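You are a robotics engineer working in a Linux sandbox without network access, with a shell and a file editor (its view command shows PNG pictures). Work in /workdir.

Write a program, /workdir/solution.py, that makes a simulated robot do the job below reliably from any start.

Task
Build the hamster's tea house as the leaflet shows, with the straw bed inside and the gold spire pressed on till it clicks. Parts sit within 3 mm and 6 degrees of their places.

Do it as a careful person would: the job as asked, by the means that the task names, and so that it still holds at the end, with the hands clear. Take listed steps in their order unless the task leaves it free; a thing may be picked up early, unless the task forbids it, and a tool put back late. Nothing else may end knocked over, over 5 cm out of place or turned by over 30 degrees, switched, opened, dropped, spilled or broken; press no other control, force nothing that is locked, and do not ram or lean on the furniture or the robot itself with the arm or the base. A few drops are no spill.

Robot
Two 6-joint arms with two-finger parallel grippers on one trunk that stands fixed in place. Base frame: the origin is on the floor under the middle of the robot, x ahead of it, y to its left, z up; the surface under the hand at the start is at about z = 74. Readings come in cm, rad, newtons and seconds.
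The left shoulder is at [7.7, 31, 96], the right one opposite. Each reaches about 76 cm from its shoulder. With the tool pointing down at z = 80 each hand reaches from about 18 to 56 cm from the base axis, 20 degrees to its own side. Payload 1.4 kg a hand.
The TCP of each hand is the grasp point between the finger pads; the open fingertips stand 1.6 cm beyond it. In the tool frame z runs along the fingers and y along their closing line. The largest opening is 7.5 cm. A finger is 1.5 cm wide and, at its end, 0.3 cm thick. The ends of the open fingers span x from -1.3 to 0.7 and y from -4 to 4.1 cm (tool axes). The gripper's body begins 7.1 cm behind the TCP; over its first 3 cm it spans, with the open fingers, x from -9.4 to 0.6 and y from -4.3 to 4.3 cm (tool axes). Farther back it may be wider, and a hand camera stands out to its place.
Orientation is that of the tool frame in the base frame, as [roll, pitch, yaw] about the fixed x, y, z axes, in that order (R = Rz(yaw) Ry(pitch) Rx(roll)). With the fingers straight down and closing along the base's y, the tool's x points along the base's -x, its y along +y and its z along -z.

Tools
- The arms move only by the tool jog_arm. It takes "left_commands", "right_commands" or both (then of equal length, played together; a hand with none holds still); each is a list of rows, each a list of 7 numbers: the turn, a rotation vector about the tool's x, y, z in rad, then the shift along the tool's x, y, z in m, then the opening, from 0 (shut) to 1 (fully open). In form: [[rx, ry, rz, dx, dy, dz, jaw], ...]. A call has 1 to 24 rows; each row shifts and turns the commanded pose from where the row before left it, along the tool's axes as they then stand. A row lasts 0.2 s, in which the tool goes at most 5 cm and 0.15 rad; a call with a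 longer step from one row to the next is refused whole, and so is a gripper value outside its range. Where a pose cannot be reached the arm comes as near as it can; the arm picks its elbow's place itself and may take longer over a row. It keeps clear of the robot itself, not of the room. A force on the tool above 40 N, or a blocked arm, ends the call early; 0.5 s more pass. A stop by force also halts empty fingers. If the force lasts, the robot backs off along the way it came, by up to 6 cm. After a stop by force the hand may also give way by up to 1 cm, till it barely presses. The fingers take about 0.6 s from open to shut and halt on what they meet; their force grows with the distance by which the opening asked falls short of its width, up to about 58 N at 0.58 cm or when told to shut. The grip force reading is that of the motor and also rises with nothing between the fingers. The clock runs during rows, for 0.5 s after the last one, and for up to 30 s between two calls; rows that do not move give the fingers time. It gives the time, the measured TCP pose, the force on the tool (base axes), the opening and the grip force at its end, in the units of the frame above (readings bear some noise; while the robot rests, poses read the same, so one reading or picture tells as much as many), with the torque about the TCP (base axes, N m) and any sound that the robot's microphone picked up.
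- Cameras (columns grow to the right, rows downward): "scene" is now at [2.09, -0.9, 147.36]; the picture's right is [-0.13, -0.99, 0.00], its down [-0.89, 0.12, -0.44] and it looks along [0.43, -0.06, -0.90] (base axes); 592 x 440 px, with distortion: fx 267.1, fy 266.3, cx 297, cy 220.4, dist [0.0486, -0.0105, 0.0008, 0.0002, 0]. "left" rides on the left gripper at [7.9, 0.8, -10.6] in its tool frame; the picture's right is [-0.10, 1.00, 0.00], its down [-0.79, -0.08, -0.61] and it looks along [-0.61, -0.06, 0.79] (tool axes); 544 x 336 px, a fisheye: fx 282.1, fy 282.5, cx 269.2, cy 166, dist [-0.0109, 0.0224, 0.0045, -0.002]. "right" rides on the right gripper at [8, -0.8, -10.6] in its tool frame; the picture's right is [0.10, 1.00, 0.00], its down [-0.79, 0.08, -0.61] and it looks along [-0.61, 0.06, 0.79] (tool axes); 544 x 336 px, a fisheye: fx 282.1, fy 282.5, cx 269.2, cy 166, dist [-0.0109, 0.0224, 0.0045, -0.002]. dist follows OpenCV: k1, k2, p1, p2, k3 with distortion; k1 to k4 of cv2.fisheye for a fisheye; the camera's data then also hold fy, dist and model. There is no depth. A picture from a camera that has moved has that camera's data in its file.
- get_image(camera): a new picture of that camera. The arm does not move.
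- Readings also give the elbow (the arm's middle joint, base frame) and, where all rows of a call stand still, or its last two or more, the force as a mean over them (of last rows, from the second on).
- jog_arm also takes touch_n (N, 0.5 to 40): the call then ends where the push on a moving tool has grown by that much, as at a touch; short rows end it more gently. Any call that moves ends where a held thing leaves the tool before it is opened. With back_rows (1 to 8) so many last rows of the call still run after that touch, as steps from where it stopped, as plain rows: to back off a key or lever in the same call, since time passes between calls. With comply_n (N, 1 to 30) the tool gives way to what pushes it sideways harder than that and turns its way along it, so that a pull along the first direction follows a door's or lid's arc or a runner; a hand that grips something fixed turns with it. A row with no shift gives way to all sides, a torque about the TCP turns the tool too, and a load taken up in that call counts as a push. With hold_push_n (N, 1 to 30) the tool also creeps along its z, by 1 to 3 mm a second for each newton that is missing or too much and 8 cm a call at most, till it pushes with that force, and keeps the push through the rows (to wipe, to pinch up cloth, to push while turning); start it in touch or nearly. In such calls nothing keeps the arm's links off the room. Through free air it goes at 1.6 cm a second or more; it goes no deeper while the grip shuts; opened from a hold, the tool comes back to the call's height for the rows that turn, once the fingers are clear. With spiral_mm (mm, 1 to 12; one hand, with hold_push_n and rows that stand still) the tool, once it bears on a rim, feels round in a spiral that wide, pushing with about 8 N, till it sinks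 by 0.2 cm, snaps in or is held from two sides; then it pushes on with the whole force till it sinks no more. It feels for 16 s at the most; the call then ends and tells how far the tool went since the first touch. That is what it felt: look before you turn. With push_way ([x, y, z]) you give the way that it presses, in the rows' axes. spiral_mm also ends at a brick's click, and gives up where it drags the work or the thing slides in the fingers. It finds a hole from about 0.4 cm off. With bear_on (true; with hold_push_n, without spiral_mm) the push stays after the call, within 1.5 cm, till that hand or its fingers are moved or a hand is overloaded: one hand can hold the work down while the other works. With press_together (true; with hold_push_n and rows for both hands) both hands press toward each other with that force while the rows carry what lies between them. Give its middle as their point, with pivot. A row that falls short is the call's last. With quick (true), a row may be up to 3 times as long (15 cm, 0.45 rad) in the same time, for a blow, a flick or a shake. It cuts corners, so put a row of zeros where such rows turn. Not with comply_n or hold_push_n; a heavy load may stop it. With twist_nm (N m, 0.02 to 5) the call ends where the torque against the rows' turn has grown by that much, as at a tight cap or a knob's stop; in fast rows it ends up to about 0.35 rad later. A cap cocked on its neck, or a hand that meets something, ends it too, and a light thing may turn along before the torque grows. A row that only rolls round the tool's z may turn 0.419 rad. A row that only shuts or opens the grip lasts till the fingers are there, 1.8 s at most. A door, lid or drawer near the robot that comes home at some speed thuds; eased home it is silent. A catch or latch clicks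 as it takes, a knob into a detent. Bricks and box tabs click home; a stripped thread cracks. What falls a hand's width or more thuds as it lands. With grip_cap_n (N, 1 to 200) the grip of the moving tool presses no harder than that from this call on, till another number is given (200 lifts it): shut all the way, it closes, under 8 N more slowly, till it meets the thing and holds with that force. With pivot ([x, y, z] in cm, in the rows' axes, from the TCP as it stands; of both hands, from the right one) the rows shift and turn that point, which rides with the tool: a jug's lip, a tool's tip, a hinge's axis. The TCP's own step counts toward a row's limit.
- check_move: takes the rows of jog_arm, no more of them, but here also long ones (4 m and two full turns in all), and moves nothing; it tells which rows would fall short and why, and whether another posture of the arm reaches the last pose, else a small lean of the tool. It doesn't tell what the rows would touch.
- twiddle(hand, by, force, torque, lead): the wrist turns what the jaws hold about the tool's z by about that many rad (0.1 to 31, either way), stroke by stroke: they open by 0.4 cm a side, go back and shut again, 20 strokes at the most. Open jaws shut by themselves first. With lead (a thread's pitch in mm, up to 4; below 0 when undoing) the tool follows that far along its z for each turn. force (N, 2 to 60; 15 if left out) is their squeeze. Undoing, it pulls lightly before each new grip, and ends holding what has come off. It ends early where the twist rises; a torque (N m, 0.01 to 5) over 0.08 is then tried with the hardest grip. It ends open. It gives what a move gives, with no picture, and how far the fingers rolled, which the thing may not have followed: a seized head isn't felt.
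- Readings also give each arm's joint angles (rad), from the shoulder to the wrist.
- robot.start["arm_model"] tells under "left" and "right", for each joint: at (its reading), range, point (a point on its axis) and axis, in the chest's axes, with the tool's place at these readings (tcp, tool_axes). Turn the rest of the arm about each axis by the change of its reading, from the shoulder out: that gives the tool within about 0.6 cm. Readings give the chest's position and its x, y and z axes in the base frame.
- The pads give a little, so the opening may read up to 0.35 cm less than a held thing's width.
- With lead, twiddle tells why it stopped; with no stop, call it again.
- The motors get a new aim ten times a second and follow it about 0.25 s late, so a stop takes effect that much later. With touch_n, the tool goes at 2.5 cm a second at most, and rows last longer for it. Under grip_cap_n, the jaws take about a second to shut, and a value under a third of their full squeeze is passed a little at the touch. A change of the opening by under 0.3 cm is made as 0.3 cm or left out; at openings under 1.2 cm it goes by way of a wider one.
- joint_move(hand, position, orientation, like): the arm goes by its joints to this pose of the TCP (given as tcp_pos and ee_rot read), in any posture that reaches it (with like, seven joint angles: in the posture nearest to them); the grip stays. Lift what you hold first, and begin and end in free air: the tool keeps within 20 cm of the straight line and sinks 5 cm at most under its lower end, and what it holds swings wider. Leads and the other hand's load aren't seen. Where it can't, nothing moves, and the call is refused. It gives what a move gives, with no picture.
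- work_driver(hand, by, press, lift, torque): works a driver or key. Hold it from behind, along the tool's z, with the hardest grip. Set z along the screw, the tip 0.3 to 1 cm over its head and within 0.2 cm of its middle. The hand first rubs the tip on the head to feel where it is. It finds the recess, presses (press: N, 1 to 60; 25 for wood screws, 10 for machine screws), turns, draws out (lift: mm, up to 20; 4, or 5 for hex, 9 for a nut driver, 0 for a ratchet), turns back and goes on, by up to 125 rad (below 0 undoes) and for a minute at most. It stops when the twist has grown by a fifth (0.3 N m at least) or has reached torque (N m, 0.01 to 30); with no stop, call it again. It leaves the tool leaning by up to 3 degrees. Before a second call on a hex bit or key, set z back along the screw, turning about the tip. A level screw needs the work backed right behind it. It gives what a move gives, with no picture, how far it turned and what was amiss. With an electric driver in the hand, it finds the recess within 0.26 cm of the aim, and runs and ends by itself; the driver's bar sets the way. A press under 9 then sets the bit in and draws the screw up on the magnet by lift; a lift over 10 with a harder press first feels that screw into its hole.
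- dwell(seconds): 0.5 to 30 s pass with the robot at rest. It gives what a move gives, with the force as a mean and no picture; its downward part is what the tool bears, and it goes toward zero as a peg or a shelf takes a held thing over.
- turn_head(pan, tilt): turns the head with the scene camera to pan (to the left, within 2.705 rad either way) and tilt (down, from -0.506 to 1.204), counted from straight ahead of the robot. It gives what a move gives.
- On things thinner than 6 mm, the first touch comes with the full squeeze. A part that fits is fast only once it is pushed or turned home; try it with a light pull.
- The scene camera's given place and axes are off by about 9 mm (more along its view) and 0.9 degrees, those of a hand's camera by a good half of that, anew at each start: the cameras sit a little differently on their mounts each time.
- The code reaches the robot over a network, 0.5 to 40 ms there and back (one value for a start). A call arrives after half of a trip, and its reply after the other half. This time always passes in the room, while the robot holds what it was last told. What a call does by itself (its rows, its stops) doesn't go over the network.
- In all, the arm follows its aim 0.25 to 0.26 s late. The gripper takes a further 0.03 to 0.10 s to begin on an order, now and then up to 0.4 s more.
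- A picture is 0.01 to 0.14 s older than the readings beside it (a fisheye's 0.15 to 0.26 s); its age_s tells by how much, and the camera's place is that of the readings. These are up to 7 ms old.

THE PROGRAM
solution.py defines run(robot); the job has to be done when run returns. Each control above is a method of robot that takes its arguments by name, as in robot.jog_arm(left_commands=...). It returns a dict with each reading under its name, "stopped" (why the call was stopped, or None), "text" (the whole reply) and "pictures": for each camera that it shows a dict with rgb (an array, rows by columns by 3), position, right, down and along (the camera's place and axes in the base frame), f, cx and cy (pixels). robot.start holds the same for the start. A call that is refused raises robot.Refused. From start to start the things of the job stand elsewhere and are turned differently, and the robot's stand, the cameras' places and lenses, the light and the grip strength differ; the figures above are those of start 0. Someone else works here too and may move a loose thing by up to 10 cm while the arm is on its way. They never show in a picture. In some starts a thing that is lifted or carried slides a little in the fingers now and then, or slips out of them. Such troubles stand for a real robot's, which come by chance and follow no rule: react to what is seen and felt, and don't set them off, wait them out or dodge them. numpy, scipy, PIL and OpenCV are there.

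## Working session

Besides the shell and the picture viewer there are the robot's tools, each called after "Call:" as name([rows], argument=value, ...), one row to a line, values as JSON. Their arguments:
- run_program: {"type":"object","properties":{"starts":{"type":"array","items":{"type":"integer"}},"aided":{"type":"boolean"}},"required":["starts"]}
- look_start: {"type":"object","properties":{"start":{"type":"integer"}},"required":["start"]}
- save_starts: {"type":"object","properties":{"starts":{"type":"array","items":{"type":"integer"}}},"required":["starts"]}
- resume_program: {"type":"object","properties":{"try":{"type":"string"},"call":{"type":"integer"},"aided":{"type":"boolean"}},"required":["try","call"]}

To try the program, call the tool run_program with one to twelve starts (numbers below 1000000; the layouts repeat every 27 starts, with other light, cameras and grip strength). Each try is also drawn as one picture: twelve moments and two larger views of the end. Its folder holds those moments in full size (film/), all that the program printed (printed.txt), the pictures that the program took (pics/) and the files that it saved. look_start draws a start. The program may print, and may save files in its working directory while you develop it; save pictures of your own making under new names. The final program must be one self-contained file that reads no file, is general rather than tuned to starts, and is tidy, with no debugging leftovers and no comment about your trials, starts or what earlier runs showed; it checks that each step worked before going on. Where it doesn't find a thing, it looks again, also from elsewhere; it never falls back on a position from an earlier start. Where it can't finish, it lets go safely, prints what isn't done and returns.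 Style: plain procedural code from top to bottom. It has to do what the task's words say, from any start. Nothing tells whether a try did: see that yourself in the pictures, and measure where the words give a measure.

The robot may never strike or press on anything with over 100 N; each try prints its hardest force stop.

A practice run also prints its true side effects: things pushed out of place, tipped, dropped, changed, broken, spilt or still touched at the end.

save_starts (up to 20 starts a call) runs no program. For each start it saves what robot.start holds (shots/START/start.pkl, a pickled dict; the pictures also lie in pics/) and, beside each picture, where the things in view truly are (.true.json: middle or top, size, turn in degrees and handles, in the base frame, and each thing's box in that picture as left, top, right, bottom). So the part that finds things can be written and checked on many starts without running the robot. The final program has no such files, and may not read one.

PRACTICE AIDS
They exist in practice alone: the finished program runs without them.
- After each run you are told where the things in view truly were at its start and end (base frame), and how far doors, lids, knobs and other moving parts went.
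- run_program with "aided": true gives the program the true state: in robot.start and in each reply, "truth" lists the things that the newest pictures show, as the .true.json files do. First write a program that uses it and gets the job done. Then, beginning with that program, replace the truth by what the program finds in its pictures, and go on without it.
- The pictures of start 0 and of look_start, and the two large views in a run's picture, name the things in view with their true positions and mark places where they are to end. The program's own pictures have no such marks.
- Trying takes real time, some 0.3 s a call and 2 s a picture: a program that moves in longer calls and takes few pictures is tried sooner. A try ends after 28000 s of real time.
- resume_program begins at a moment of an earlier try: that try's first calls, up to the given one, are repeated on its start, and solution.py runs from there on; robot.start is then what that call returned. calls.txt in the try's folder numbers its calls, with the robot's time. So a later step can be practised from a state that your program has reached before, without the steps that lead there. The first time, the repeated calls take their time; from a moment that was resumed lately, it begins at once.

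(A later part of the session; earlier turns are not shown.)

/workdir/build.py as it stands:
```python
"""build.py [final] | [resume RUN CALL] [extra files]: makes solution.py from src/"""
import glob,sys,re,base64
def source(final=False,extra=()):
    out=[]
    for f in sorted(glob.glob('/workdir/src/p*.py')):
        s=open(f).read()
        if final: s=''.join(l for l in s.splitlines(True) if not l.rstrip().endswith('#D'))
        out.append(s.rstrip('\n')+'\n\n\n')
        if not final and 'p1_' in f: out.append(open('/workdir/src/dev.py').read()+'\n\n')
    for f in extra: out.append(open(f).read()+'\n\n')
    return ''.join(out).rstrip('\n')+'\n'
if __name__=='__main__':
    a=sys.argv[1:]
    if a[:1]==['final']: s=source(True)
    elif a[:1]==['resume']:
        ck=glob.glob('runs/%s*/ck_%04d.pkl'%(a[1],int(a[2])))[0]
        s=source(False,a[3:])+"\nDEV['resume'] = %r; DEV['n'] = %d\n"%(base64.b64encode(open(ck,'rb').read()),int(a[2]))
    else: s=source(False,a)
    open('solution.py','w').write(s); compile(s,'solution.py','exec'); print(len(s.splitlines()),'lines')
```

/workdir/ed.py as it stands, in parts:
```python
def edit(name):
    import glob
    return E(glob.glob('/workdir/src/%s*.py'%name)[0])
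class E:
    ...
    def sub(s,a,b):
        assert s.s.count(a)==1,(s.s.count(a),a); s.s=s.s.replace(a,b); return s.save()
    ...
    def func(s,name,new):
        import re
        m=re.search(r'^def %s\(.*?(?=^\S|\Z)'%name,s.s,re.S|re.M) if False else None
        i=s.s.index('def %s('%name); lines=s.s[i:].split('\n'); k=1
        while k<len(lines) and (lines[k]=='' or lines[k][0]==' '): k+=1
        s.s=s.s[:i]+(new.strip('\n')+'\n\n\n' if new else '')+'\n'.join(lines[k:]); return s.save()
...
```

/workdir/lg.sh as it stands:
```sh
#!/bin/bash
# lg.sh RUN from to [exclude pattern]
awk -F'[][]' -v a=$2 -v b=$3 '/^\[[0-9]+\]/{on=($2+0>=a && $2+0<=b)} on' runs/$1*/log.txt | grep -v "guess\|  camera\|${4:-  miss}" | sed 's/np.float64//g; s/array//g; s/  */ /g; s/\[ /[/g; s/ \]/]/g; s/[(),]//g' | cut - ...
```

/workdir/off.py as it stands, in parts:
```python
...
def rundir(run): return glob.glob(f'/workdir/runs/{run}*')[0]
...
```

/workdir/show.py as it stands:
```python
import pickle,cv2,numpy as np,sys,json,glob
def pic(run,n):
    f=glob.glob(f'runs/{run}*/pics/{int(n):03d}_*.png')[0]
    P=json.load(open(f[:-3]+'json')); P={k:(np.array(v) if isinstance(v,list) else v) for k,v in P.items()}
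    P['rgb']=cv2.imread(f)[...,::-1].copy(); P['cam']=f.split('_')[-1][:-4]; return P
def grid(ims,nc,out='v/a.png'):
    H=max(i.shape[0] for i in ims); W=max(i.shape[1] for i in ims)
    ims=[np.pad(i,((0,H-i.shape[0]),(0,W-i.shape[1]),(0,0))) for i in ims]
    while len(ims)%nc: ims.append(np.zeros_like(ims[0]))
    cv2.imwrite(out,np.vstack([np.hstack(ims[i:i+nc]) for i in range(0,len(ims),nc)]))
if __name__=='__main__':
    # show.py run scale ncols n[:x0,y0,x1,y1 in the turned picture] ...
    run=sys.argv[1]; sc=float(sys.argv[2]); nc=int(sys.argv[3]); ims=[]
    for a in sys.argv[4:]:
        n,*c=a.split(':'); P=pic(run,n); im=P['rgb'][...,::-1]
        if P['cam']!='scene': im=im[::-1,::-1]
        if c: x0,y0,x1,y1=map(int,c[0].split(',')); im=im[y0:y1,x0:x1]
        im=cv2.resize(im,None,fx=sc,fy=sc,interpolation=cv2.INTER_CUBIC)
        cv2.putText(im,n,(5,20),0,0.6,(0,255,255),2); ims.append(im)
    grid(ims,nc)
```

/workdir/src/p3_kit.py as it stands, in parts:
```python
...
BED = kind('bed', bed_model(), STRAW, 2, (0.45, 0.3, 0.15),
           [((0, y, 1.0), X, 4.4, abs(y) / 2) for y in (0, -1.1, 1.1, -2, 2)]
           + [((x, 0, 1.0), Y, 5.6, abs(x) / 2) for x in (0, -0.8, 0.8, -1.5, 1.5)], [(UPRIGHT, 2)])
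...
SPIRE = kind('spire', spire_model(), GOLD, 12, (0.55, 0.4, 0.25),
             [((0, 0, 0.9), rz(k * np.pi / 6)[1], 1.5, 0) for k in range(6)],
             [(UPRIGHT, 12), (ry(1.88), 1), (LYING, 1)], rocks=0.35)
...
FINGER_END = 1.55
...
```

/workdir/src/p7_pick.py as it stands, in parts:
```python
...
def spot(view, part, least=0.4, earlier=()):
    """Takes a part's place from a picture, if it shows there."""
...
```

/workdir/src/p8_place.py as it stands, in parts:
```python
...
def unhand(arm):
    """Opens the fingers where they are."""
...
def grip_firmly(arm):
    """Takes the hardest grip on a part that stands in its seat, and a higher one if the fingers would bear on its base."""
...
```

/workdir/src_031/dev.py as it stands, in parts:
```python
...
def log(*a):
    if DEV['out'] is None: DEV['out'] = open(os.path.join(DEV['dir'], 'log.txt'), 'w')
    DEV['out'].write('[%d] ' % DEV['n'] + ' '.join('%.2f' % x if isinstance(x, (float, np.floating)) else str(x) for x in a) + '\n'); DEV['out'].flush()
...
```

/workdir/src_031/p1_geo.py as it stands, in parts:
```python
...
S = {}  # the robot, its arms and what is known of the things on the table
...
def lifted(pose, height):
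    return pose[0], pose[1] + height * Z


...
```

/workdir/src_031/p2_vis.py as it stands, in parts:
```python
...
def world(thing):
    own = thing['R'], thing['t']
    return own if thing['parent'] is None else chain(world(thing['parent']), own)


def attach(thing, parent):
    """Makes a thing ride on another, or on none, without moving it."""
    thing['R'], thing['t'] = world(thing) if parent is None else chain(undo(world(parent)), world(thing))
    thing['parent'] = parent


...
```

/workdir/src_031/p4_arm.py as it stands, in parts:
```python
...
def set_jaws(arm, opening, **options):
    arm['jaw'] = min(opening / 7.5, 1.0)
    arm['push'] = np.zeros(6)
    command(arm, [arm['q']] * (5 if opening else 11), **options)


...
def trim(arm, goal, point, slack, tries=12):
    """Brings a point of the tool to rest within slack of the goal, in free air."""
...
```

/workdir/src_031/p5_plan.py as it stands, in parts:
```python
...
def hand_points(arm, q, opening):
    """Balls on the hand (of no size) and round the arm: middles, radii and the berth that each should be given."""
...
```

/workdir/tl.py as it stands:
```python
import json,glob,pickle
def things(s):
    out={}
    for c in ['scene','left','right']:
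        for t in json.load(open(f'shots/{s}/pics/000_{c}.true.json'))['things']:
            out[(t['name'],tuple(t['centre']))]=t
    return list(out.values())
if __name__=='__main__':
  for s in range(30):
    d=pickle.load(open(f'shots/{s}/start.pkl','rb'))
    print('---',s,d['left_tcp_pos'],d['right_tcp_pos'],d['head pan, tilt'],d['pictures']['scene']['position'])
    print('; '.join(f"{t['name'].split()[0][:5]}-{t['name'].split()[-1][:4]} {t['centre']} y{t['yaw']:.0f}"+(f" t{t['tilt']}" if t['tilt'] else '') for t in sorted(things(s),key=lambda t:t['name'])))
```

```bash
cd /workdir; ./lg.sh 030_start78 1134 1290 'miss \|widen\|follow\|line up\|look\|  lower' 150 | head -110; cat x2.py last.py
```

```text
[1134] part spire 0.69 [-0.2 -0.47 -0.03 -0.05 -0.14 -1.02] t [-8.16 15.64 -0.02] r [-0.3 0.3 58.8]
[1134] find spire 0.84 t [-8.27 15.39 -0.03] r [-0.2 0.3 58.]
[1134] plan right -0.04 open 3.70 lean 7.15 t [-8.33 15.29 1.87] r [-84.2 151.9 5.2] to t [1.62 0.01 15.97] r [-0.1 0.2 31.] 0.9 0
[1140] part spire 0.86 [0.05 -0.01 0. -0.05 0.1 -0.29] t [-8.22 15.38 -0.02] r [-0.2 0.4 57.7]
[1140] find spire 0.89 t [-8.23 15.38 -0.02] r [-0.2 0.6 57.2]
[1143] part spire 0.79 [-0.02 0.01 0. -0.08 0.08 0.33] t [-8.25 15.38 -0.02] r [-0.2 0.7 57.6]
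[1156] gap 1.37 force 30.50
[1159] watch t [-11.12 13.51 26.13] r [49.4 119.4 -24.5]
[1164] part spire 0.88 [0.05 0. -0.02 0.15 -0.39 -0.02] t [1.68 0.21 19.04] r [-0.1 -0.4 30.7]
[1168] part spire 0.67 [0.01 -0. -0.01 0.02 0.09 -0.] t [1.63 0.03 17.37] r [-0.2 -0.2 30.5]
[1184] part spire 0.88 [0. 0. -0.01 0.02 -0.01 -0.] t [1.64 -0.04 16.07] r [-0.7 0.1 30.4]
[1184] lowered 0.11 [-0.02 0.06 -0.11 0.42 0.16 0.11]
[1184] lowest 0.17
[1189] press 4 0.04 [-0.01 0.02 -0.04 0.44 0.04 -0.01] F [0.7 1.4 5.7] False
[1190] press 6 -0.03 [0.06 -0.07 0.03 0.52 0.02 -0.12] F [2.1 1.0 10.2] False
[1191] press 8 -0.07 [0.08 -0.09 0.07 0.52 0.03 -0.12] F [1.0 0.3 12.9] False
[1192] press 10 -0.09 [0.08 -0.1 0.09 0.52 0.03 -0.12] F [-0.2 -0.7 14.5] False
[1193] press 12 -0.11 [0.07 -0.08 0.11 0.52 0.02 -0.12] F [1.0 0.9 16.6] False
[1194] press 14 -0.15 [0.1 -0.12 0.15 0.54 -0.1 -0.13] F [0.1 -0.3 18.1] False
[1195] press 16 -0.20 [0.1 -0.14 0.2 0.53 -0.1 -0.24] F [-0.6 -1.4 20.6] False
[1196] press 18 -0.48 [0.08 -0.1 0.48 0.54 -0.1 -0.13] F [0.9 -0.1 22.3] False
[1197] press 20 -0.77 [0.08 -0.05 0.77 0.54 -0.1 -0.01] F [-0.5 -0.6 23.2] False
[1198] press 22 -0.93 [0.22 -0.02 0.93 0.8 -0.39 -0.12] F [-0.1 -1.0 25.7] False
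[1199] press 24 -1.16 [0.24 -0.01 1.16 0.87 -0.69 -0.14] F [0.1 1.0 27.5] False
[1200] press 26 -1.37 [0.24 0. 1.37 1.12 -0.86 -0.13] F [1.0 0.9 31.2] False
[1206] part spire 0.71 [-0.19 -0.02 -0.16 -0.22 0.65 0.03] t [1.76 0.08 17.39] r [-0.7 0.8 30.5]
[1210] part spire 0.67 [-0.03 0. -0. 0. -0.22 -0.] t [1.65 0. 17.13] r [-0.2 -0.5 30.5]
[1225] part spire 0.77 [-0.02 0.01 -0.01 0.04 -0.14 -0.01] t [1.52 0.1 16.52] r [-0.3 0.5 30.6]
[1225] lowered 0.56 [0.1 -0.09 -0.56 0.19 -0.31 -0.03]
[1225] lowest 0.24
[1226] press 4 0.45 [0.14 -0.16 -0.45 0.22 -0.35 -0.14] F [3.0 1.4 8.7] False
[1227] press 6 0.40 [0.11 -0.1 -0.4 0.29 -0.45 -0.03] F [2.4 2.4 13.3] False
[1228] press 8 0.34 [0.12 -0.08 -0.34 0.29 -0.45 -0.03] F [0.0 0.9 13.7] False
[1229] press 10 0.31 [0.14 -0.11 -0.31 0.34 -0.41 -0.14] F [2.4 1.6 15.4] False
[1230] press 12 0.31 [0.14 -0.12 -0.31 0.34 -0.41 -0.14] F [1.2 0.6 17.3] False
[1231] press 14 0.27 [0.15 -0.15 -0.27 0.34 -0.41 -0.14] F [1.5 1.3 20.4] False
[1232] press 16 0.20 [0.22 -0.2 -0.2 0.45 -0.47 -0.24] F [0.8 0.9 22.3] False
[1233] press 18 0.12 [0.27 -0.18 -0.12 0.51 -0.57 -0.36] F [0.9 0.7 24.3] False
[1234] press 20 0.03 [0.35 -0.16 -0.03 0.48 -0.52 -0.24] F [1.1 0.4 27.0] False
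[1235] press 22 -0.70 [0.74 0.26 0.7 1.49 -1.8 -0.23] F [-1.4 -1.3 23.7] False
[1236] press 24 -1.02 [0.83 0.42 1.02 1.81 -2.27 -0.12] F [-0.6 -0.5 27.7] False
[1237] press 26 -1.29 [0.87 0.42 1.29 1.96 -2.5 -0.12] F [1.1 2.0 30.6] False
[1243] part spire 0.19 [-0.27 0. -0.17 -0. -0.14 0.01] t [1.18 -0.21 17.16] r [-1.1 1.7 30.6]
[1249] part spire 0.25 [0.05 0. 0.03 -0. 0.03 -0.] t [1.7 0.08 17.39] r [-0.5 -0.8 30.5]
[1266] part spire 0.19 [-0.01 -0. -0.01 0. -0.01 0.] t [1.62 -0.07 16.53] r [-0.8 0.6 30.4]
[1266] lowered 0.57 [-0. 0.08 -0.57 0.68 -0.31 0.18]
[1266] lowest 0.07
[1283] part spire 0.12 [0.12 -0.12 0.2 0.21 0.2 0.] t [1.75 -0.11 16.16] r [0.1 0.3 30.5]
[1283] placed 0.12 [-0.12 0.12 -0.2 -0.21 -0.2 -0.]
[1287] part spire 0.08 [-0. 0. -0.02 -0.02 -0.01 0.] t [1.62 0.02 15.94] r [-0.2 0.1 30.5]
[1287] placed 0.08 [0. -0. 0.02 0.02 0.01 -0.]
[1287] TROUBLE the spire has not stayed in its place
[1287] plan right -0.11 open 3.70 lean 7.31 t [1.51 -0.04 17.84] r [-45.6 166.8 2.6] to t [1.62 0.01 15.97] r [-0.1 0.2 31.] 0.9 0
def run(robot):
    robot = Recorder(robot); cv2.setNumThreads(1); done = []
    try:
        if DEV.get('resume'):
            S.update(loads(base64.b64decode(DEV['resume']))); S['robot'] = robot
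        else:
            set_up(robot); survey(); S['next'] = 0; checkpoint('surveyed')
            late = [step[0] for step in steps()[-3:]]
            for k in (2, 1, 0): clear_the_way(late[k], late[k + 1:])
        for k, step in list(enumerate(steps()))[S['next']:LAST]:
            S['next'] = k
            if k in SKIP: continue
            checkpoint('step %d %s' % (k, step[0]['kind']['name']))
            install(*step); done.append(k)
        S['next'] = LAST
        for arm in S['arms']: park(arm)
        view = scene_view(); snap([view], outline(view, sights(), S['things'], 3), 'end')
    except Exception: log(traceback.format_exc()); print(traceback.format_exc()[-400:])
    checkpoint('end'); flush(); print('done', done)
LAST = 1; SKIP = (); DEV['limit'] = 1500
```

```bash
cd /workdir; for d in runs/0{28,29,30,31}*; do echo -n "${d##*/}: "; grep "] gap" $d/log.txt | awk '{printf "%s\n",$5}' | sort -n | awk '{a[NR]=$1} END{printf "grip med %s max %s ", a[int(NR/2)+1], a[NR]}'; grep "  press" $d/log.txt | grep True | head -1 | sed 's/\[[ 0-9.-]*\] F/F/' | cut -c1-100; echo; done | grep -v "^$"
```

```text
028_start100: grip med 34.10 max 37.50 [1515]   press 14 -0.23 F [1.3, 0.1, 17.3] True
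028_start114: grip med 31.70 max 34.20 [1379]   press 22 -0.22 F [-0.4, -0.8, 26.1] True
028_start118: grip med 32.70 max 35.40 [2046]   press 16 -0.24 F [-0.7, 0.5, 19.5] True
028_start55: grip med 0.00 max 0.20 
028_start58: grip med 33.30 max 35.30 [1054]   press 14 -0.45 F [-2.6, 3.0, 17.1] True
028_start62: grip med 30.30 max 33.80 
028_start65: grip med 30.90 max 32.40 [1174]   press 12 -0.24 F [-0.6, -0.9, 14.7] True
028_start75: grip med 33.60 max 36.10 [1196]   press 12 -0.21 F [-2.3, 0.1, 15.9] True
028_start78: grip med 30.10 max 32.20 
028_start83: grip med 31.20 max 35.30 [1437]   press 14 -0.35 F [0.6, -1.2, 19.6] True
028_start90: grip med 32.60 max 34.10 
028_start94: grip med 34.20 max 37.30 [1212]   press 20 -0.58 F [-0.1, 0.2, 23.7] True
029_start14: grip med 30.80 max 31.70 [1237]   press 10 -0.17 F [0.8, -0.5, 12.0] True
029_start15: grip med 32.60 max 36.90 [1279]   press 10 -0.39 F [3.2, 1.6, 16.3] True
029_start16: grip med 35.20 max 36.70 [1097]   press 22 -0.53 F [0.8, -0.6, 26.3] True
029_start17: grip med 31.20 max 33.70 [1162]   press 12 -0.21 F [-0.8, 1.3, 15.3] True
029_start20: grip med 30.80 max 32.50 [1287]   press 24 -0.99 F [1.4, 1.2, 27.5] True
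029_start22: grip med 32.60 max 34.10 
029_start23: grip med 30.80 max 32.40 [1312]   press 14 -0.37 F [2.9, -0.6, 19.8] True
029_start25: grip med 33.80 max 37.30 [1554]   press 22 -0.62 F [1.5, -0.8, 25.3] True
029_start26: grip med 31.00 max 32.50 [1305]   press 10 -0.13 F [2.5, -0.6, 14.3] True
029_start62: grip med 30.30 max 33.20 [1333]   press 14 -0.14 F [3.0, 1.9, 21.0] True
029_start78: grip med 31.00 max 32.90 
029_start90: grip med 32.40 max 35.10 [1405]   press 24 -0.81 F [-0.2, -0.4, 25.7] True
030_start118: grip med 33.40 max 35.20 [1098]   press 16 -0.36 F [0.5, -0.4, 19.0] True
030_start16: grip med 34.10 max 37.20 [1347]   press 24 -1.40 F [2.1, -2.1, 26.8] True
030_start22: grip med 31.60 max 33.50 [945]   press 20 -0.85 F [0.2, -1.0, 21.6] True
030_start25: grip med 34.60 max 37.20 [980]   press 22 -0.63 F [-0.5, -0.4, 25.0] True
030_start26: grip med 31.00 max 32.60 [1084]   press 10 -0.39 F [-0.4, 0.5, 13.6] True
030_start54: grip med 33.20 max 35.80 [1363]   press 22 -0.52 F [-1.3, -0.9, 25.1] True
030_start55: grip med 33.90 max 35.50 [943]   press 20 -0.71 F [0.2, 0.2, 22.7] True
030_start58: grip med 33.10 max 35.10 [1060]   press 14 -0.32 F [-1.6, 1.1, 16.5] True
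030_start62: grip med 30.50 max 34.30 [1044]   press 18 -0.62 F [-0.9, -0.3, 21.9] True
030_start73: grip med 33.70 max 45.70 [1299]   press 12 -0.33 F [2.8, 1.2, 17.1] True
030_start78: grip med 30.60 max 32.10 
030_start87: grip med 32.80 max 34.20 [1364]   press 20 -0.35 F [-1.9, -1.5, 24.7] True
031_start105: grip med 30.90 max 50.80 [986]   press 12 -0.41 F [-0.5, 0.0, 15.2] True
031_start108: grip med 33.30 max 36.00 
031_start129: grip med 35.10 max 36.30 
031_start141: grip med 32.40 max 34.30 [1060]   press 20 -0.50 F [0.2, -0.2, 24.0] True
031_start16: grip med 33.90 max 60.00 [1080]   press 22 -0.81 F [0.0, -0.8, 26.3] True
031_start20: grip med 30.90 max 32.80 [1161]   press 20 -0.79 F [1.7, 0.5, 24.3] True
031_start26: grip med 31.10 max 52.10 [1056]   press 10 -0.39 F [3.2, -1.8, 16.0] True
031_start54: grip med 34.30 max 58.40 [1013]   press 20 -0.80 F [1.3, -1.6, 23.5] True
031_start58: grip med 33.40 max 57.00 [982]   press 12 -0.18 F [4.2, -1.4, 18.8] True
031_start73: grip med 33.90 max 59.90 [1161]   press 12 -0.29 F [-4.0, -2.9, 13.8] True
031_start78: grip med 30.40 max 31.60 
031_start87: grip med 32.20 max 33.90 [1210]   press 22 -0.48 F [-0.9, -0.8, 25.6] True
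```

```bash
cd /workdir; cat > g1.py <<'E'
from off import *
for run,n in (('031_start141',1051),('031_start20',1152),('031_start87',1200),('031_start54',1004),('031_start16',1070),('031_start105',981),('031_start26',1052),('031_start58',977),('031_start73',1156)):
    rec=pickle.load(open(rundir(run)+'/rec.pkl','rb')); R={r[0]:r for r in rec}
    _,name,kw,r=R[n]; side=[k for k in kw if 'commands' in k][0].split('_')[0]
    print(run,side,kw[side+'_commands'][0],kw.get('grip_cap_n'),[R[k][3].get(side+'_grip_force') for k in range(n-2,n+10)])
    if run.endswith('141') or run.endswith('54'): print(r['text'][:900])
E
python3 g1.py
```

```text
031_start141 right [-0.0002, 0.0001, -0.002, -0.0001, 0.0003, -0.0002, 0.0] 200 [None, None, 33.7, 33.6, 34.1, 33.3, 33.5, 33.8, 33.6, 33.5, 34.2, 33.8]
t: 1471.9
left_tcp_pos: [29.81, 7.21, 102.96]
left_ee_rot: [-3.017, 0.943, 2.249]
left_contact_force: [-0.9, -0.3, 0.3]
left_mean force: [-0.04, -0.32, -0.15]
left_wrist_torque: [0.0, -0.02, -0.01]
left_finger_gap: 7.45
left_grip_force: 0.0
left_joint angles: [0.613, -0.398, 0.0, 2.19, 0.447, 1.222, -0.173]
left_elbow: [-0.71, 34.71, 120.3]
right_tcp_pos: [38.6, -9.23, 93.5]
right_ee_rot: [3.096, 0.108, -2.649]
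right_contact_force: [0.1, -0.6, 0.1]
right_mean force: [-0.17, -0.19, 0.07]
right_wrist_torque: [-0.01, -0.04, -0.01]
right_finger_gap: 1.36
right_grip_force: 33.7
right_joint angles: [0.545, 0.522, 0.0, 1.33, 1.18, 1.531, 0.052]
right_elbow: [19.0, -22.09, 118.91]
right joints allow a turn about the tool's z of: [2.094, -2.094]
chest position: [-0.02, -0.01, 96.01]
chest axes: [[1.0, 0.0, 0.0], [0.0, 1.0, 0.0], [0.0, 0.0, 1.0]]
head pan, tilt: [0.0, 1.052]
031_start20 right [0.0015, -0.0009, 0.0019, -0.0003, -0.0002, -0.0009, 0.0] 200 [None, None, 32.8, 32.3, 31.7, 32.9, 32.8, 32.6, 32.3, 32.2, 33.0, 32.2]
031_start87 right [0.0, -0.003, -0.0001, -0.0003, 0.0002, -0.0008, 0.0] 200 [None, None, 32.8, 32.5, 32.7, 32.9, 33.4, 33.1, 33.0, 33.3, 33.1, 32.6]
031_start54 left [-0.0, -0.002, 0.0001, -0.0006, -0.0002, -0.0012, 0.0] 200 [None, None, 58.4, 58.1, 58.1, 58.6, 57.8, 57.7, 58.1, 57.7, 58.1, 58.2]
t: 1375.4
left_tcp_pos: [38.14, -5.09, 94.2]
left_ee_rot: [-3.07, 0.274, 2.616]
left_contact_force: [-0.5, -0.6, 0.5]
left_mean force: [-0.13, 0.15, 0.19]
left_wrist_torque: [0.03, -0.01, 0.02]
left_finger_gap: 1.37
left_grip_force: 58.4
left_joint angles: [0.806, 0.744, 0.0, 0.946, 1.168, 1.578, 0.271]
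left_elbow: [19.8, 15.6, 115.41]
right_tcp_pos: [30.26, -20.34, 102.4]
right_ee_rot: [-3.106, 0.925, -2.063]
right_contact_force: [0.2, 1.0, -0.1]
right_mean force: [-0.08, 0.03, -0.01]
right_wrist_torque: [-0.03, -0.02, 0.02]
right_finger_gap: 7.49
right_grip_force: 0.0
right_joint angles: [0.03, -0.499, 0.0, 2.199, 0.822, 0.831, -0.784]
right_elbow: [-4.62, -30.31, 119.23]
left joints allow a turn about the tool's z of: [2.443, -1.745]
chest position: [-0.0, 0.01, 96.0]
chest axes: [[1.0, 0.0, 0.0], [0.0, 1.0, 0.0], [0.0, 0.0, 1.0]]
head pan, tilt: [-0.002, 1.051]
031_start16 left [0.0, -0.002, -0.0, -0.0005, -0.0001, -0.0006, 0.0] 200 [None, None, 60.0, 59.6, 60.0, 59.8, 60.2, 60.4, 60.3, 59.9, 59.8, 59.7]
031_start105 left [0.001, -0.002, 0.0, -0.0005, -0.0002, -0.0004, 0.0] 200 [None, None, 50.8, 50.9, 51.3, 51.0, 51.3, 51.2, 50.6, 51.8, 0.1, 0.1]
031_start26 left [0.0, -0.001, 0.0, -0.0005, -0.0003, -0.0008, 0.0] 200 [None, None, 52.1, 51.7, 51.7, 52.6, 53.0, 52.4, 51.7, 0.1, 0.1, 0.1]
031_start58 left [-0.0, -0.001, -0.0, -0.0002, -0.0003, -0.0006, 0.0] 200 [None, None, 57.0, 57.3, 57.0, 56.8, 57.1, 57.2, 57.0, 56.8, 0.1, 0.1]
031_start73 right [-0.0003, -0.0021, -0.0009, -0.0004, -0.0006, -0.0007, 0.0] 200 [None, None, 59.9, 59.7, 59.9, 60.2, 60.7, 59.8, 59.8, 60.3, 0.1, 0.1]
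```

```bash
cd /workdir; cat > g1.py <<'E'
from off import *
for run,n in (('031_start141',1051),('031_start20',1152),('031_start87',1200),('031_start73',1156),('031_start54',1004),('031_start16',1070),('031_start105',981),('031_start26',1052),('031_start58',977)):
    rec=pickle.load(open(rundir(run)+'/rec.pkl','rb')); R={r[0]:r for r in rec}
    out=[]
    for k,name,kw,r in rec:
        if 'grip_cap_n' in kw:
            side=[k for k in kw if 'commands' in k][0].split('_')[0]; out.append((k,side[0],kw['grip_cap_n'],r[side+'_finger_gap'],r[side+'_grip_force'],round(r['t']-[R[j][3]['t'] for j in range(k-1,k-5,-1) if isinstance(R[j][3],dict) and 't' in R[j][3]][0],1)))
    print(run,out[-4:]); side=[k for k in R[n][2] if 'commands' in k][0].split('_')[0]
    print('    ',[(R[k][3].get(side+'_finger_gap'),R[k][3].get(side+'_grip_force')) for k in range(out[-2][0],n+1,3) if isinstance(R[k][3],dict) and 't' in R[k][3] and side+'_finger_gap' in R[k][3]], [R[k][1] for k in range(out[-2][0],n) if R[k][1]=='joint_move'])
E
python3 g1.py; grep "] gap" runs/030_start73/log.txt | awk '$5>40'
```

```text
031_start141 [(956, 'r', 35, 1.38, 32.6, 2.8), (992, 'r', 35, 1.38, 34.2, 2.7), (1022, 'r', 35, 1.36, 33.5, 2.7), (1051, 'r', 200, 1.36, 33.7, 4.2)]
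     [(1.36, 33.5), (1.36, 33.6), (1.36, 33.9), (1.36, 33.9), (1.36, 33.7), (1.36, 33.4), (1.36, 33.4), (1.36, 33.6)] ['joint_move', 'joint_move']
031_start20 [(1027, 'r', 35, 1.68, 30.1, 2.7), (1084, 'r', 35, 1.39, 30.9, 3.6), (1118, 'r', 35, 1.34, 31.9, 2.8), (1152, 'r', 200, 1.34, 32.8, 4.2)]
     [(1.34, 31.9), (1.34, 32.2), (1.34, 32.2), (1.34, 31.5), (1.34, 32.3), (1.34, 32.2), (1.34, 31.7), (1.34, 32.5), (1.34, 32.2), (1.34, 32.4)] ['joint_move', 'joint_move']
031_start87 [(1068, 'r', 35, 1.39, 32.2, 2.7), (1132, 'r', 35, 1.39, 32.7, 2.8), (1162, 'r', 35, 1.39, 33.0, 2.7), (1200, 'r', 200, 1.39, 32.8, 4.2)]
     [(1.39, 33.0), (1.39, 32.9), (1.39, 33.4), (1.39, 33.3), (1.39, 32.5), (1.39, 33.5), (1.39, 32.9), (1.39, 33.2), (1.39, 33.5), (1.39, 33.1), (1.39, 33.3)] ['joint_move', 'joint_move']
031_start73 [(1011, 'r', 35, 1.66, 33.7, 2.7), (1079, 'r', 35, 1.38, 32.1, 2.7), (1116, 'r', 35, 1.35, 35.5, 3.5), (1156, 'r', 200, 1.35, 59.9, 4.1)]
     [(1.35, 35.5), (1.35, 35.7), (1.35, 36.3), (1.35, 36.2), (1.35, 36.1), (1.35, 36.3), (1.35, 35.7), (1.35, 36.0), (1.35, 36.1), (1.35, 36.1), (1.35, 35.6), (1.35, 35.9)] ['joint_move', 'joint_move']
031_start54 [(888, 'r', 35, 1.41, 30.8, 2.7), (937, 'l', 35, 1.41, 33.6, 2.7), (970, 'l', 35, 1.41, 32.7, 2.7), (1004, 'l', 200, 1.37, 58.4, 4.2)]
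     [(1.41, 32.7), (1.41, 32.9), (1.41, 33.3), (1.41, 32.6), (1.41, 32.8), (1.41, 32.8), (1.41, 32.9), (1.41, 32.5), (1.41, 32.8)] ['joint_move', 'joint_move']
031_start16 [(955, 'l', 35, 1.67, 33.3, 2.8), (1004, 'r', 35, 1.38, 33.7, 2.7), (1044, 'l', 35, 1.38, 31.7, 2.8), (1070, 'l', 200, 1.35, 60.0, 4.2)]
     [(1.38, 31.7), (1.38, 32.0), (1.38, 32.2), (1.38, 31.5), (1.38, 32.1), (1.38, 31.6)] ['joint_move', 'joint_move']
031_start105 [(862, 'r', 35, 1.41, 30.7, 2.8), (910, 'l', 35, 1.41, 29.0, 2.8), (941, 'l', 35, 1.41, 29.0, 2.8), (981, 'l', 200, 1.41, 50.8, 5.0)]
     [(1.41, 29.0), (1.41, 29.1), (1.41, 29.2), (1.41, 28.8), (1.41, 28.6), (1.41, 29.0), (1.41, 29.0), (1.41, 28.9), (1.41, 29.0), (1.41, 29.2), (1.41, 28.5)] ['joint_move', 'joint_move']
031_start26 [(905, 'l', 35, 1.67, 31.1, 2.7), (962, 'r', 35, 1.37, 32.0, 2.8), (1004, 'l', 35, 1.37, 29.9, 2.7), (1052, 'l', 200, 1.37, 52.1, 4.1)]
     [(1.37, 29.9), (1.37, 30.2), (1.37, 30.3), (1.37, 30.2), (1.37, 30.9), (1.37, 30.1), (1.37, 30.5), (1.37, 29.6), (1.37, 29.6), (1.37, 29.6), (1.37, 30.2), (1.37, 30.1), (1.37, 30.2), (1.37, 29.6), (1.37, 30.0), (1.37, 52.1)] ['joint_move', 'joint_move']
031_start58 [(876, 'r', 35, 1.4, 32.2, 2.8), (916, 'l', 35, 1.37, 31.2, 2.8), (945, 'l', 35, 1.4, 32.8, 2.7), (977, 'l', 200, 1.37, 57.0, 4.3)]
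     [(1.4, 32.8), (1.4, 32.9), (1.4, 32.7), (1.4, 33.0), (1.4, 32.8), (1.4, 32.6), (1.4, 32.7), (1.4, 32.7), (1.4, 32.4)] ['joint_move', 'joint_move']
[140] gap 0.00 force 45.70
```

```bash
cd /workdir; cat > e12.py <<'E'
from ed import edit
edit('p7').sub("    set_jaws(arm, 0, grip_cap_n=20 if part['kind'] is BED else 35)\n","    set_jaws(arm, 0, grip_cap_n=20 if part['kind'] is BED else FULL_GRIP if part['kind'] is SPIRE and plan['seat'][2] else 35)\n")
edit('p7').sub("def spot(view,","FULL_GRIP = 200  # the cap that leaves the fingers all their force, as pressing needs\n\n\ndef spot(view,")
edit('p8').func('grip_firmly','''def grip_firmly(arm):
    """Grips a part that stands in its seat anew, if the hold is weak or so low that the fingers would bear on its base."""
    part = arm['held']
    R, t = world(part)
    lowest = ((hand_points(arm, arm['q'], arm['gap'])[0] - t) @ R[:, 2]).min()
    log('lowest', lowest, S['reply'][arm['name'] + '_grip_force'])  #D
    if lowest < 0.2 or S['reply'][arm['name'] + '_grip_force'] < 42:
        unhand(arm)
        trim(arm, lifted(world(arm['tool']), max(0.55 - lowest, 0)), FINGER_END * Z, (0.08, 0.1, 2, 2))
        attach(part, arm['tool'])
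        arm['held'] = part
        set_jaws(arm, 0, grip_cap_n=FULL_GRIP)
        log('gap', arm['gap'], 'force', S['reply'][arm['name'] + '_grip_force'])  #D
''')
E
python3 e12.py; grep -n "^import\|^S\[" src/p7_pick.py | head -3; head -8 src/p7_pick.py; for d in runs/0{29,30,31}*; do awk '/step 14/{on=1} on && /lowered/{printf "%s ",$3}' $d/log.txt; done; echo; ./lg.sh 030_start78 1262 1283 'miss \|widen' 170 | tail -22
```

```text
# ---------------------------------------------------------------- picking up

FULL_GRIP = 200  # the cap that leaves the fingers all their force, as pressing needs


def spot(view, part, least=0.4, earlier=()):
    """Takes a part's place from a picture, if it shows there."""
    before = part['R'], part['t']
0.09 0.08 0.12 0.10 0.13 0.04 0.06 0.09 1.32 0.07 0.02 0.13 0.09 0.11 0.06 0.05 0.10 1.41 0.10 0.84 0.10 0.08 0.12 0.07 0.08 0.11 0.56 0.57 0.11 0.09 -0.02 0.07 0.10 0.07 0.11 0.13 0.16 0.09 0.11 
[1262] lower 0.44 [0.09 0.11 -0.44 0.72 -0.51 0.14] F [-3.0 -2.2 3.6]
[1266] look ['right' 0.84 [-0.03 -0.01 0.02 -0.03 -0.1  -0.05] 'left' 0.82 [-0.03 -0.03 0.  0.01 0.  -0.05]]
[1266] part spire 0.19 [-0.01 -0. -0.01 0. -0.01 0.] t [1.62 -0.07 16.53] r [-0.8 0.6 30.4]
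[1266] lowered 0.57 [-0. 0.08 -0.57 0.68 -0.31 0.18]
[1266] lowest 0.07
[1280] right follow 6 dq [-0. 1. -3. -0. 0. 2.] t [1.22 -0.28 22.79]
[1283] look ['right' 0.82 [-0.05 0.03 -0.  0.04 0.03 -0.02] 'left' 0.79 [0.  -0.01 0.  -0.  -0.01 0.04]]
[1283] part spire 0.12 [0.12 -0.12 0.2 0.21 0.2 0.] t [1.75 -0.11 16.16] r [0.1 0.3 30.5]
[1283] placed 0.12 [-0.12 0.12 -0.2 -0.21 -0.2 -0.]
```

```bash
cd /workdir; ls; ls src; wc -l src/*; cat build.py; cat lim.py
```

```text
T.pkl
V.pkl
a1.txt
a2.txt
an10.py
an11.py
an12.py
an13.py
an14.py
an4.py
an5.py
an6.py
an7.py
an8.py
an9.py
b1.py
b2.py
b3.py
b4.py
b5.py
b6.py
b7.py
bl.py
bl2.py
bl3.py
bl4.py
build.py
c1.py
e1.py
e10.py
e11.py
e12.py
e2.py
e3.py
e4.py
e5.py
e6.py
e7.py
e8.py
e9.py
ed.py
exlib.py
f1.py
f2.py
f3.py
fake.py
g1.py
head.py
kin.py
kin2.py
lab.py
last.py
lay.py
lg.sh
lim.py
log.pkl
log.txt
lw.py
m1.py
m2.py
mj.py
mkck.py
mod.py
mont.py
mot.py
off.py
ov.py
par.py
pf.py
pf2.py
pf3.py
pf4.py
pf5.py
pics
pl.py
plot.py
pr.py
q1.py
q2.py
q3.py
reach.py
rect.py
runs
s1.py
s2.py
s3.py
s4.py
s5.py
s6.py
shots
show.py
sm.sh
solution.py
sp.py
src
src_018
src_024
src_028
src_029
src_030
src_031
src_old1
start0
sv.py
sv0.txt
sv1.txt
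t1.py
t10.py
t11.py
t12.py
t13.py
t14.py
t15.py
t16.py
t17.py
t18.py
t19.py
t2.py
t20.py
t3.py
t4.py
t5.py
t6.py
t7.py
t8.py
t9.py
tl.py
top.py
tr.py
tri.py
v
vis.py
w1.py
w2.py
w3.py
x1.py
x2.py
x3.py
x4.py
x5.py
x6.py
zm.py
zp.py
dev.py
p1_geo.py
p2_vis.py
p3_kit.py
p4_arm.py
p5_plan.py
p6_see.py
p7_pick.py
p8_place.py
p9_job.py
    70 src/dev.py
   100 src/p1_geo.py
   335 src/p2_vis.py
   162 src/p3_kit.py
   242 src/p4_arm.py
   408 src/p5_plan.py
   285 src/p6_see.py
   186 src/p7_pick.py
   248 src/p8_place.py
   211 src/p9_job.py
  2247 total
"""build.py [final] | [resume RUN CALL] [extra files]: makes solution.py from src/"""
import glob,sys,re,base64
def source(final=False,extra=()):
    out=[]
    for f in sorted(glob.glob('/workdir/src/p*.py')):
        s=open(f).read()
        if final: s=''.join(l for l in s.splitlines(True) if not l.rstrip().endswith('#D'))
        out.append(s.rstrip('\n')+'\n\n\n')
        if not final and 'p1_' in f: out.append(open('/workdir/src/dev.py').read()+'\n\n')
    for f in extra: out.append(open(f).read()+'\n\n')
    return ''.join(out).rstrip('\n')+'\n'
if __name__=='__main__':
    a=sys.argv[1:]
    if a[:1]==['final']: s=source(True)
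    elif a[:1]==['resume']:
        ck=glob.glob('runs/%s*/ck_%04d.pkl'%(a[1],int(a[2])))[0]
        s=source(False,a[3:])+"\nDEV['resume'] = %r; DEV['n'] = %d\n"%(base64.b64encode(open(ck,'rb').read()),int(a[2]))
    else: s=source(False,a)
    open('solution.py','w').write(s); compile(s,'solution.py','exec'); print(len(s.splitlines()),'lines')
DEV['limit'] = 12000
```

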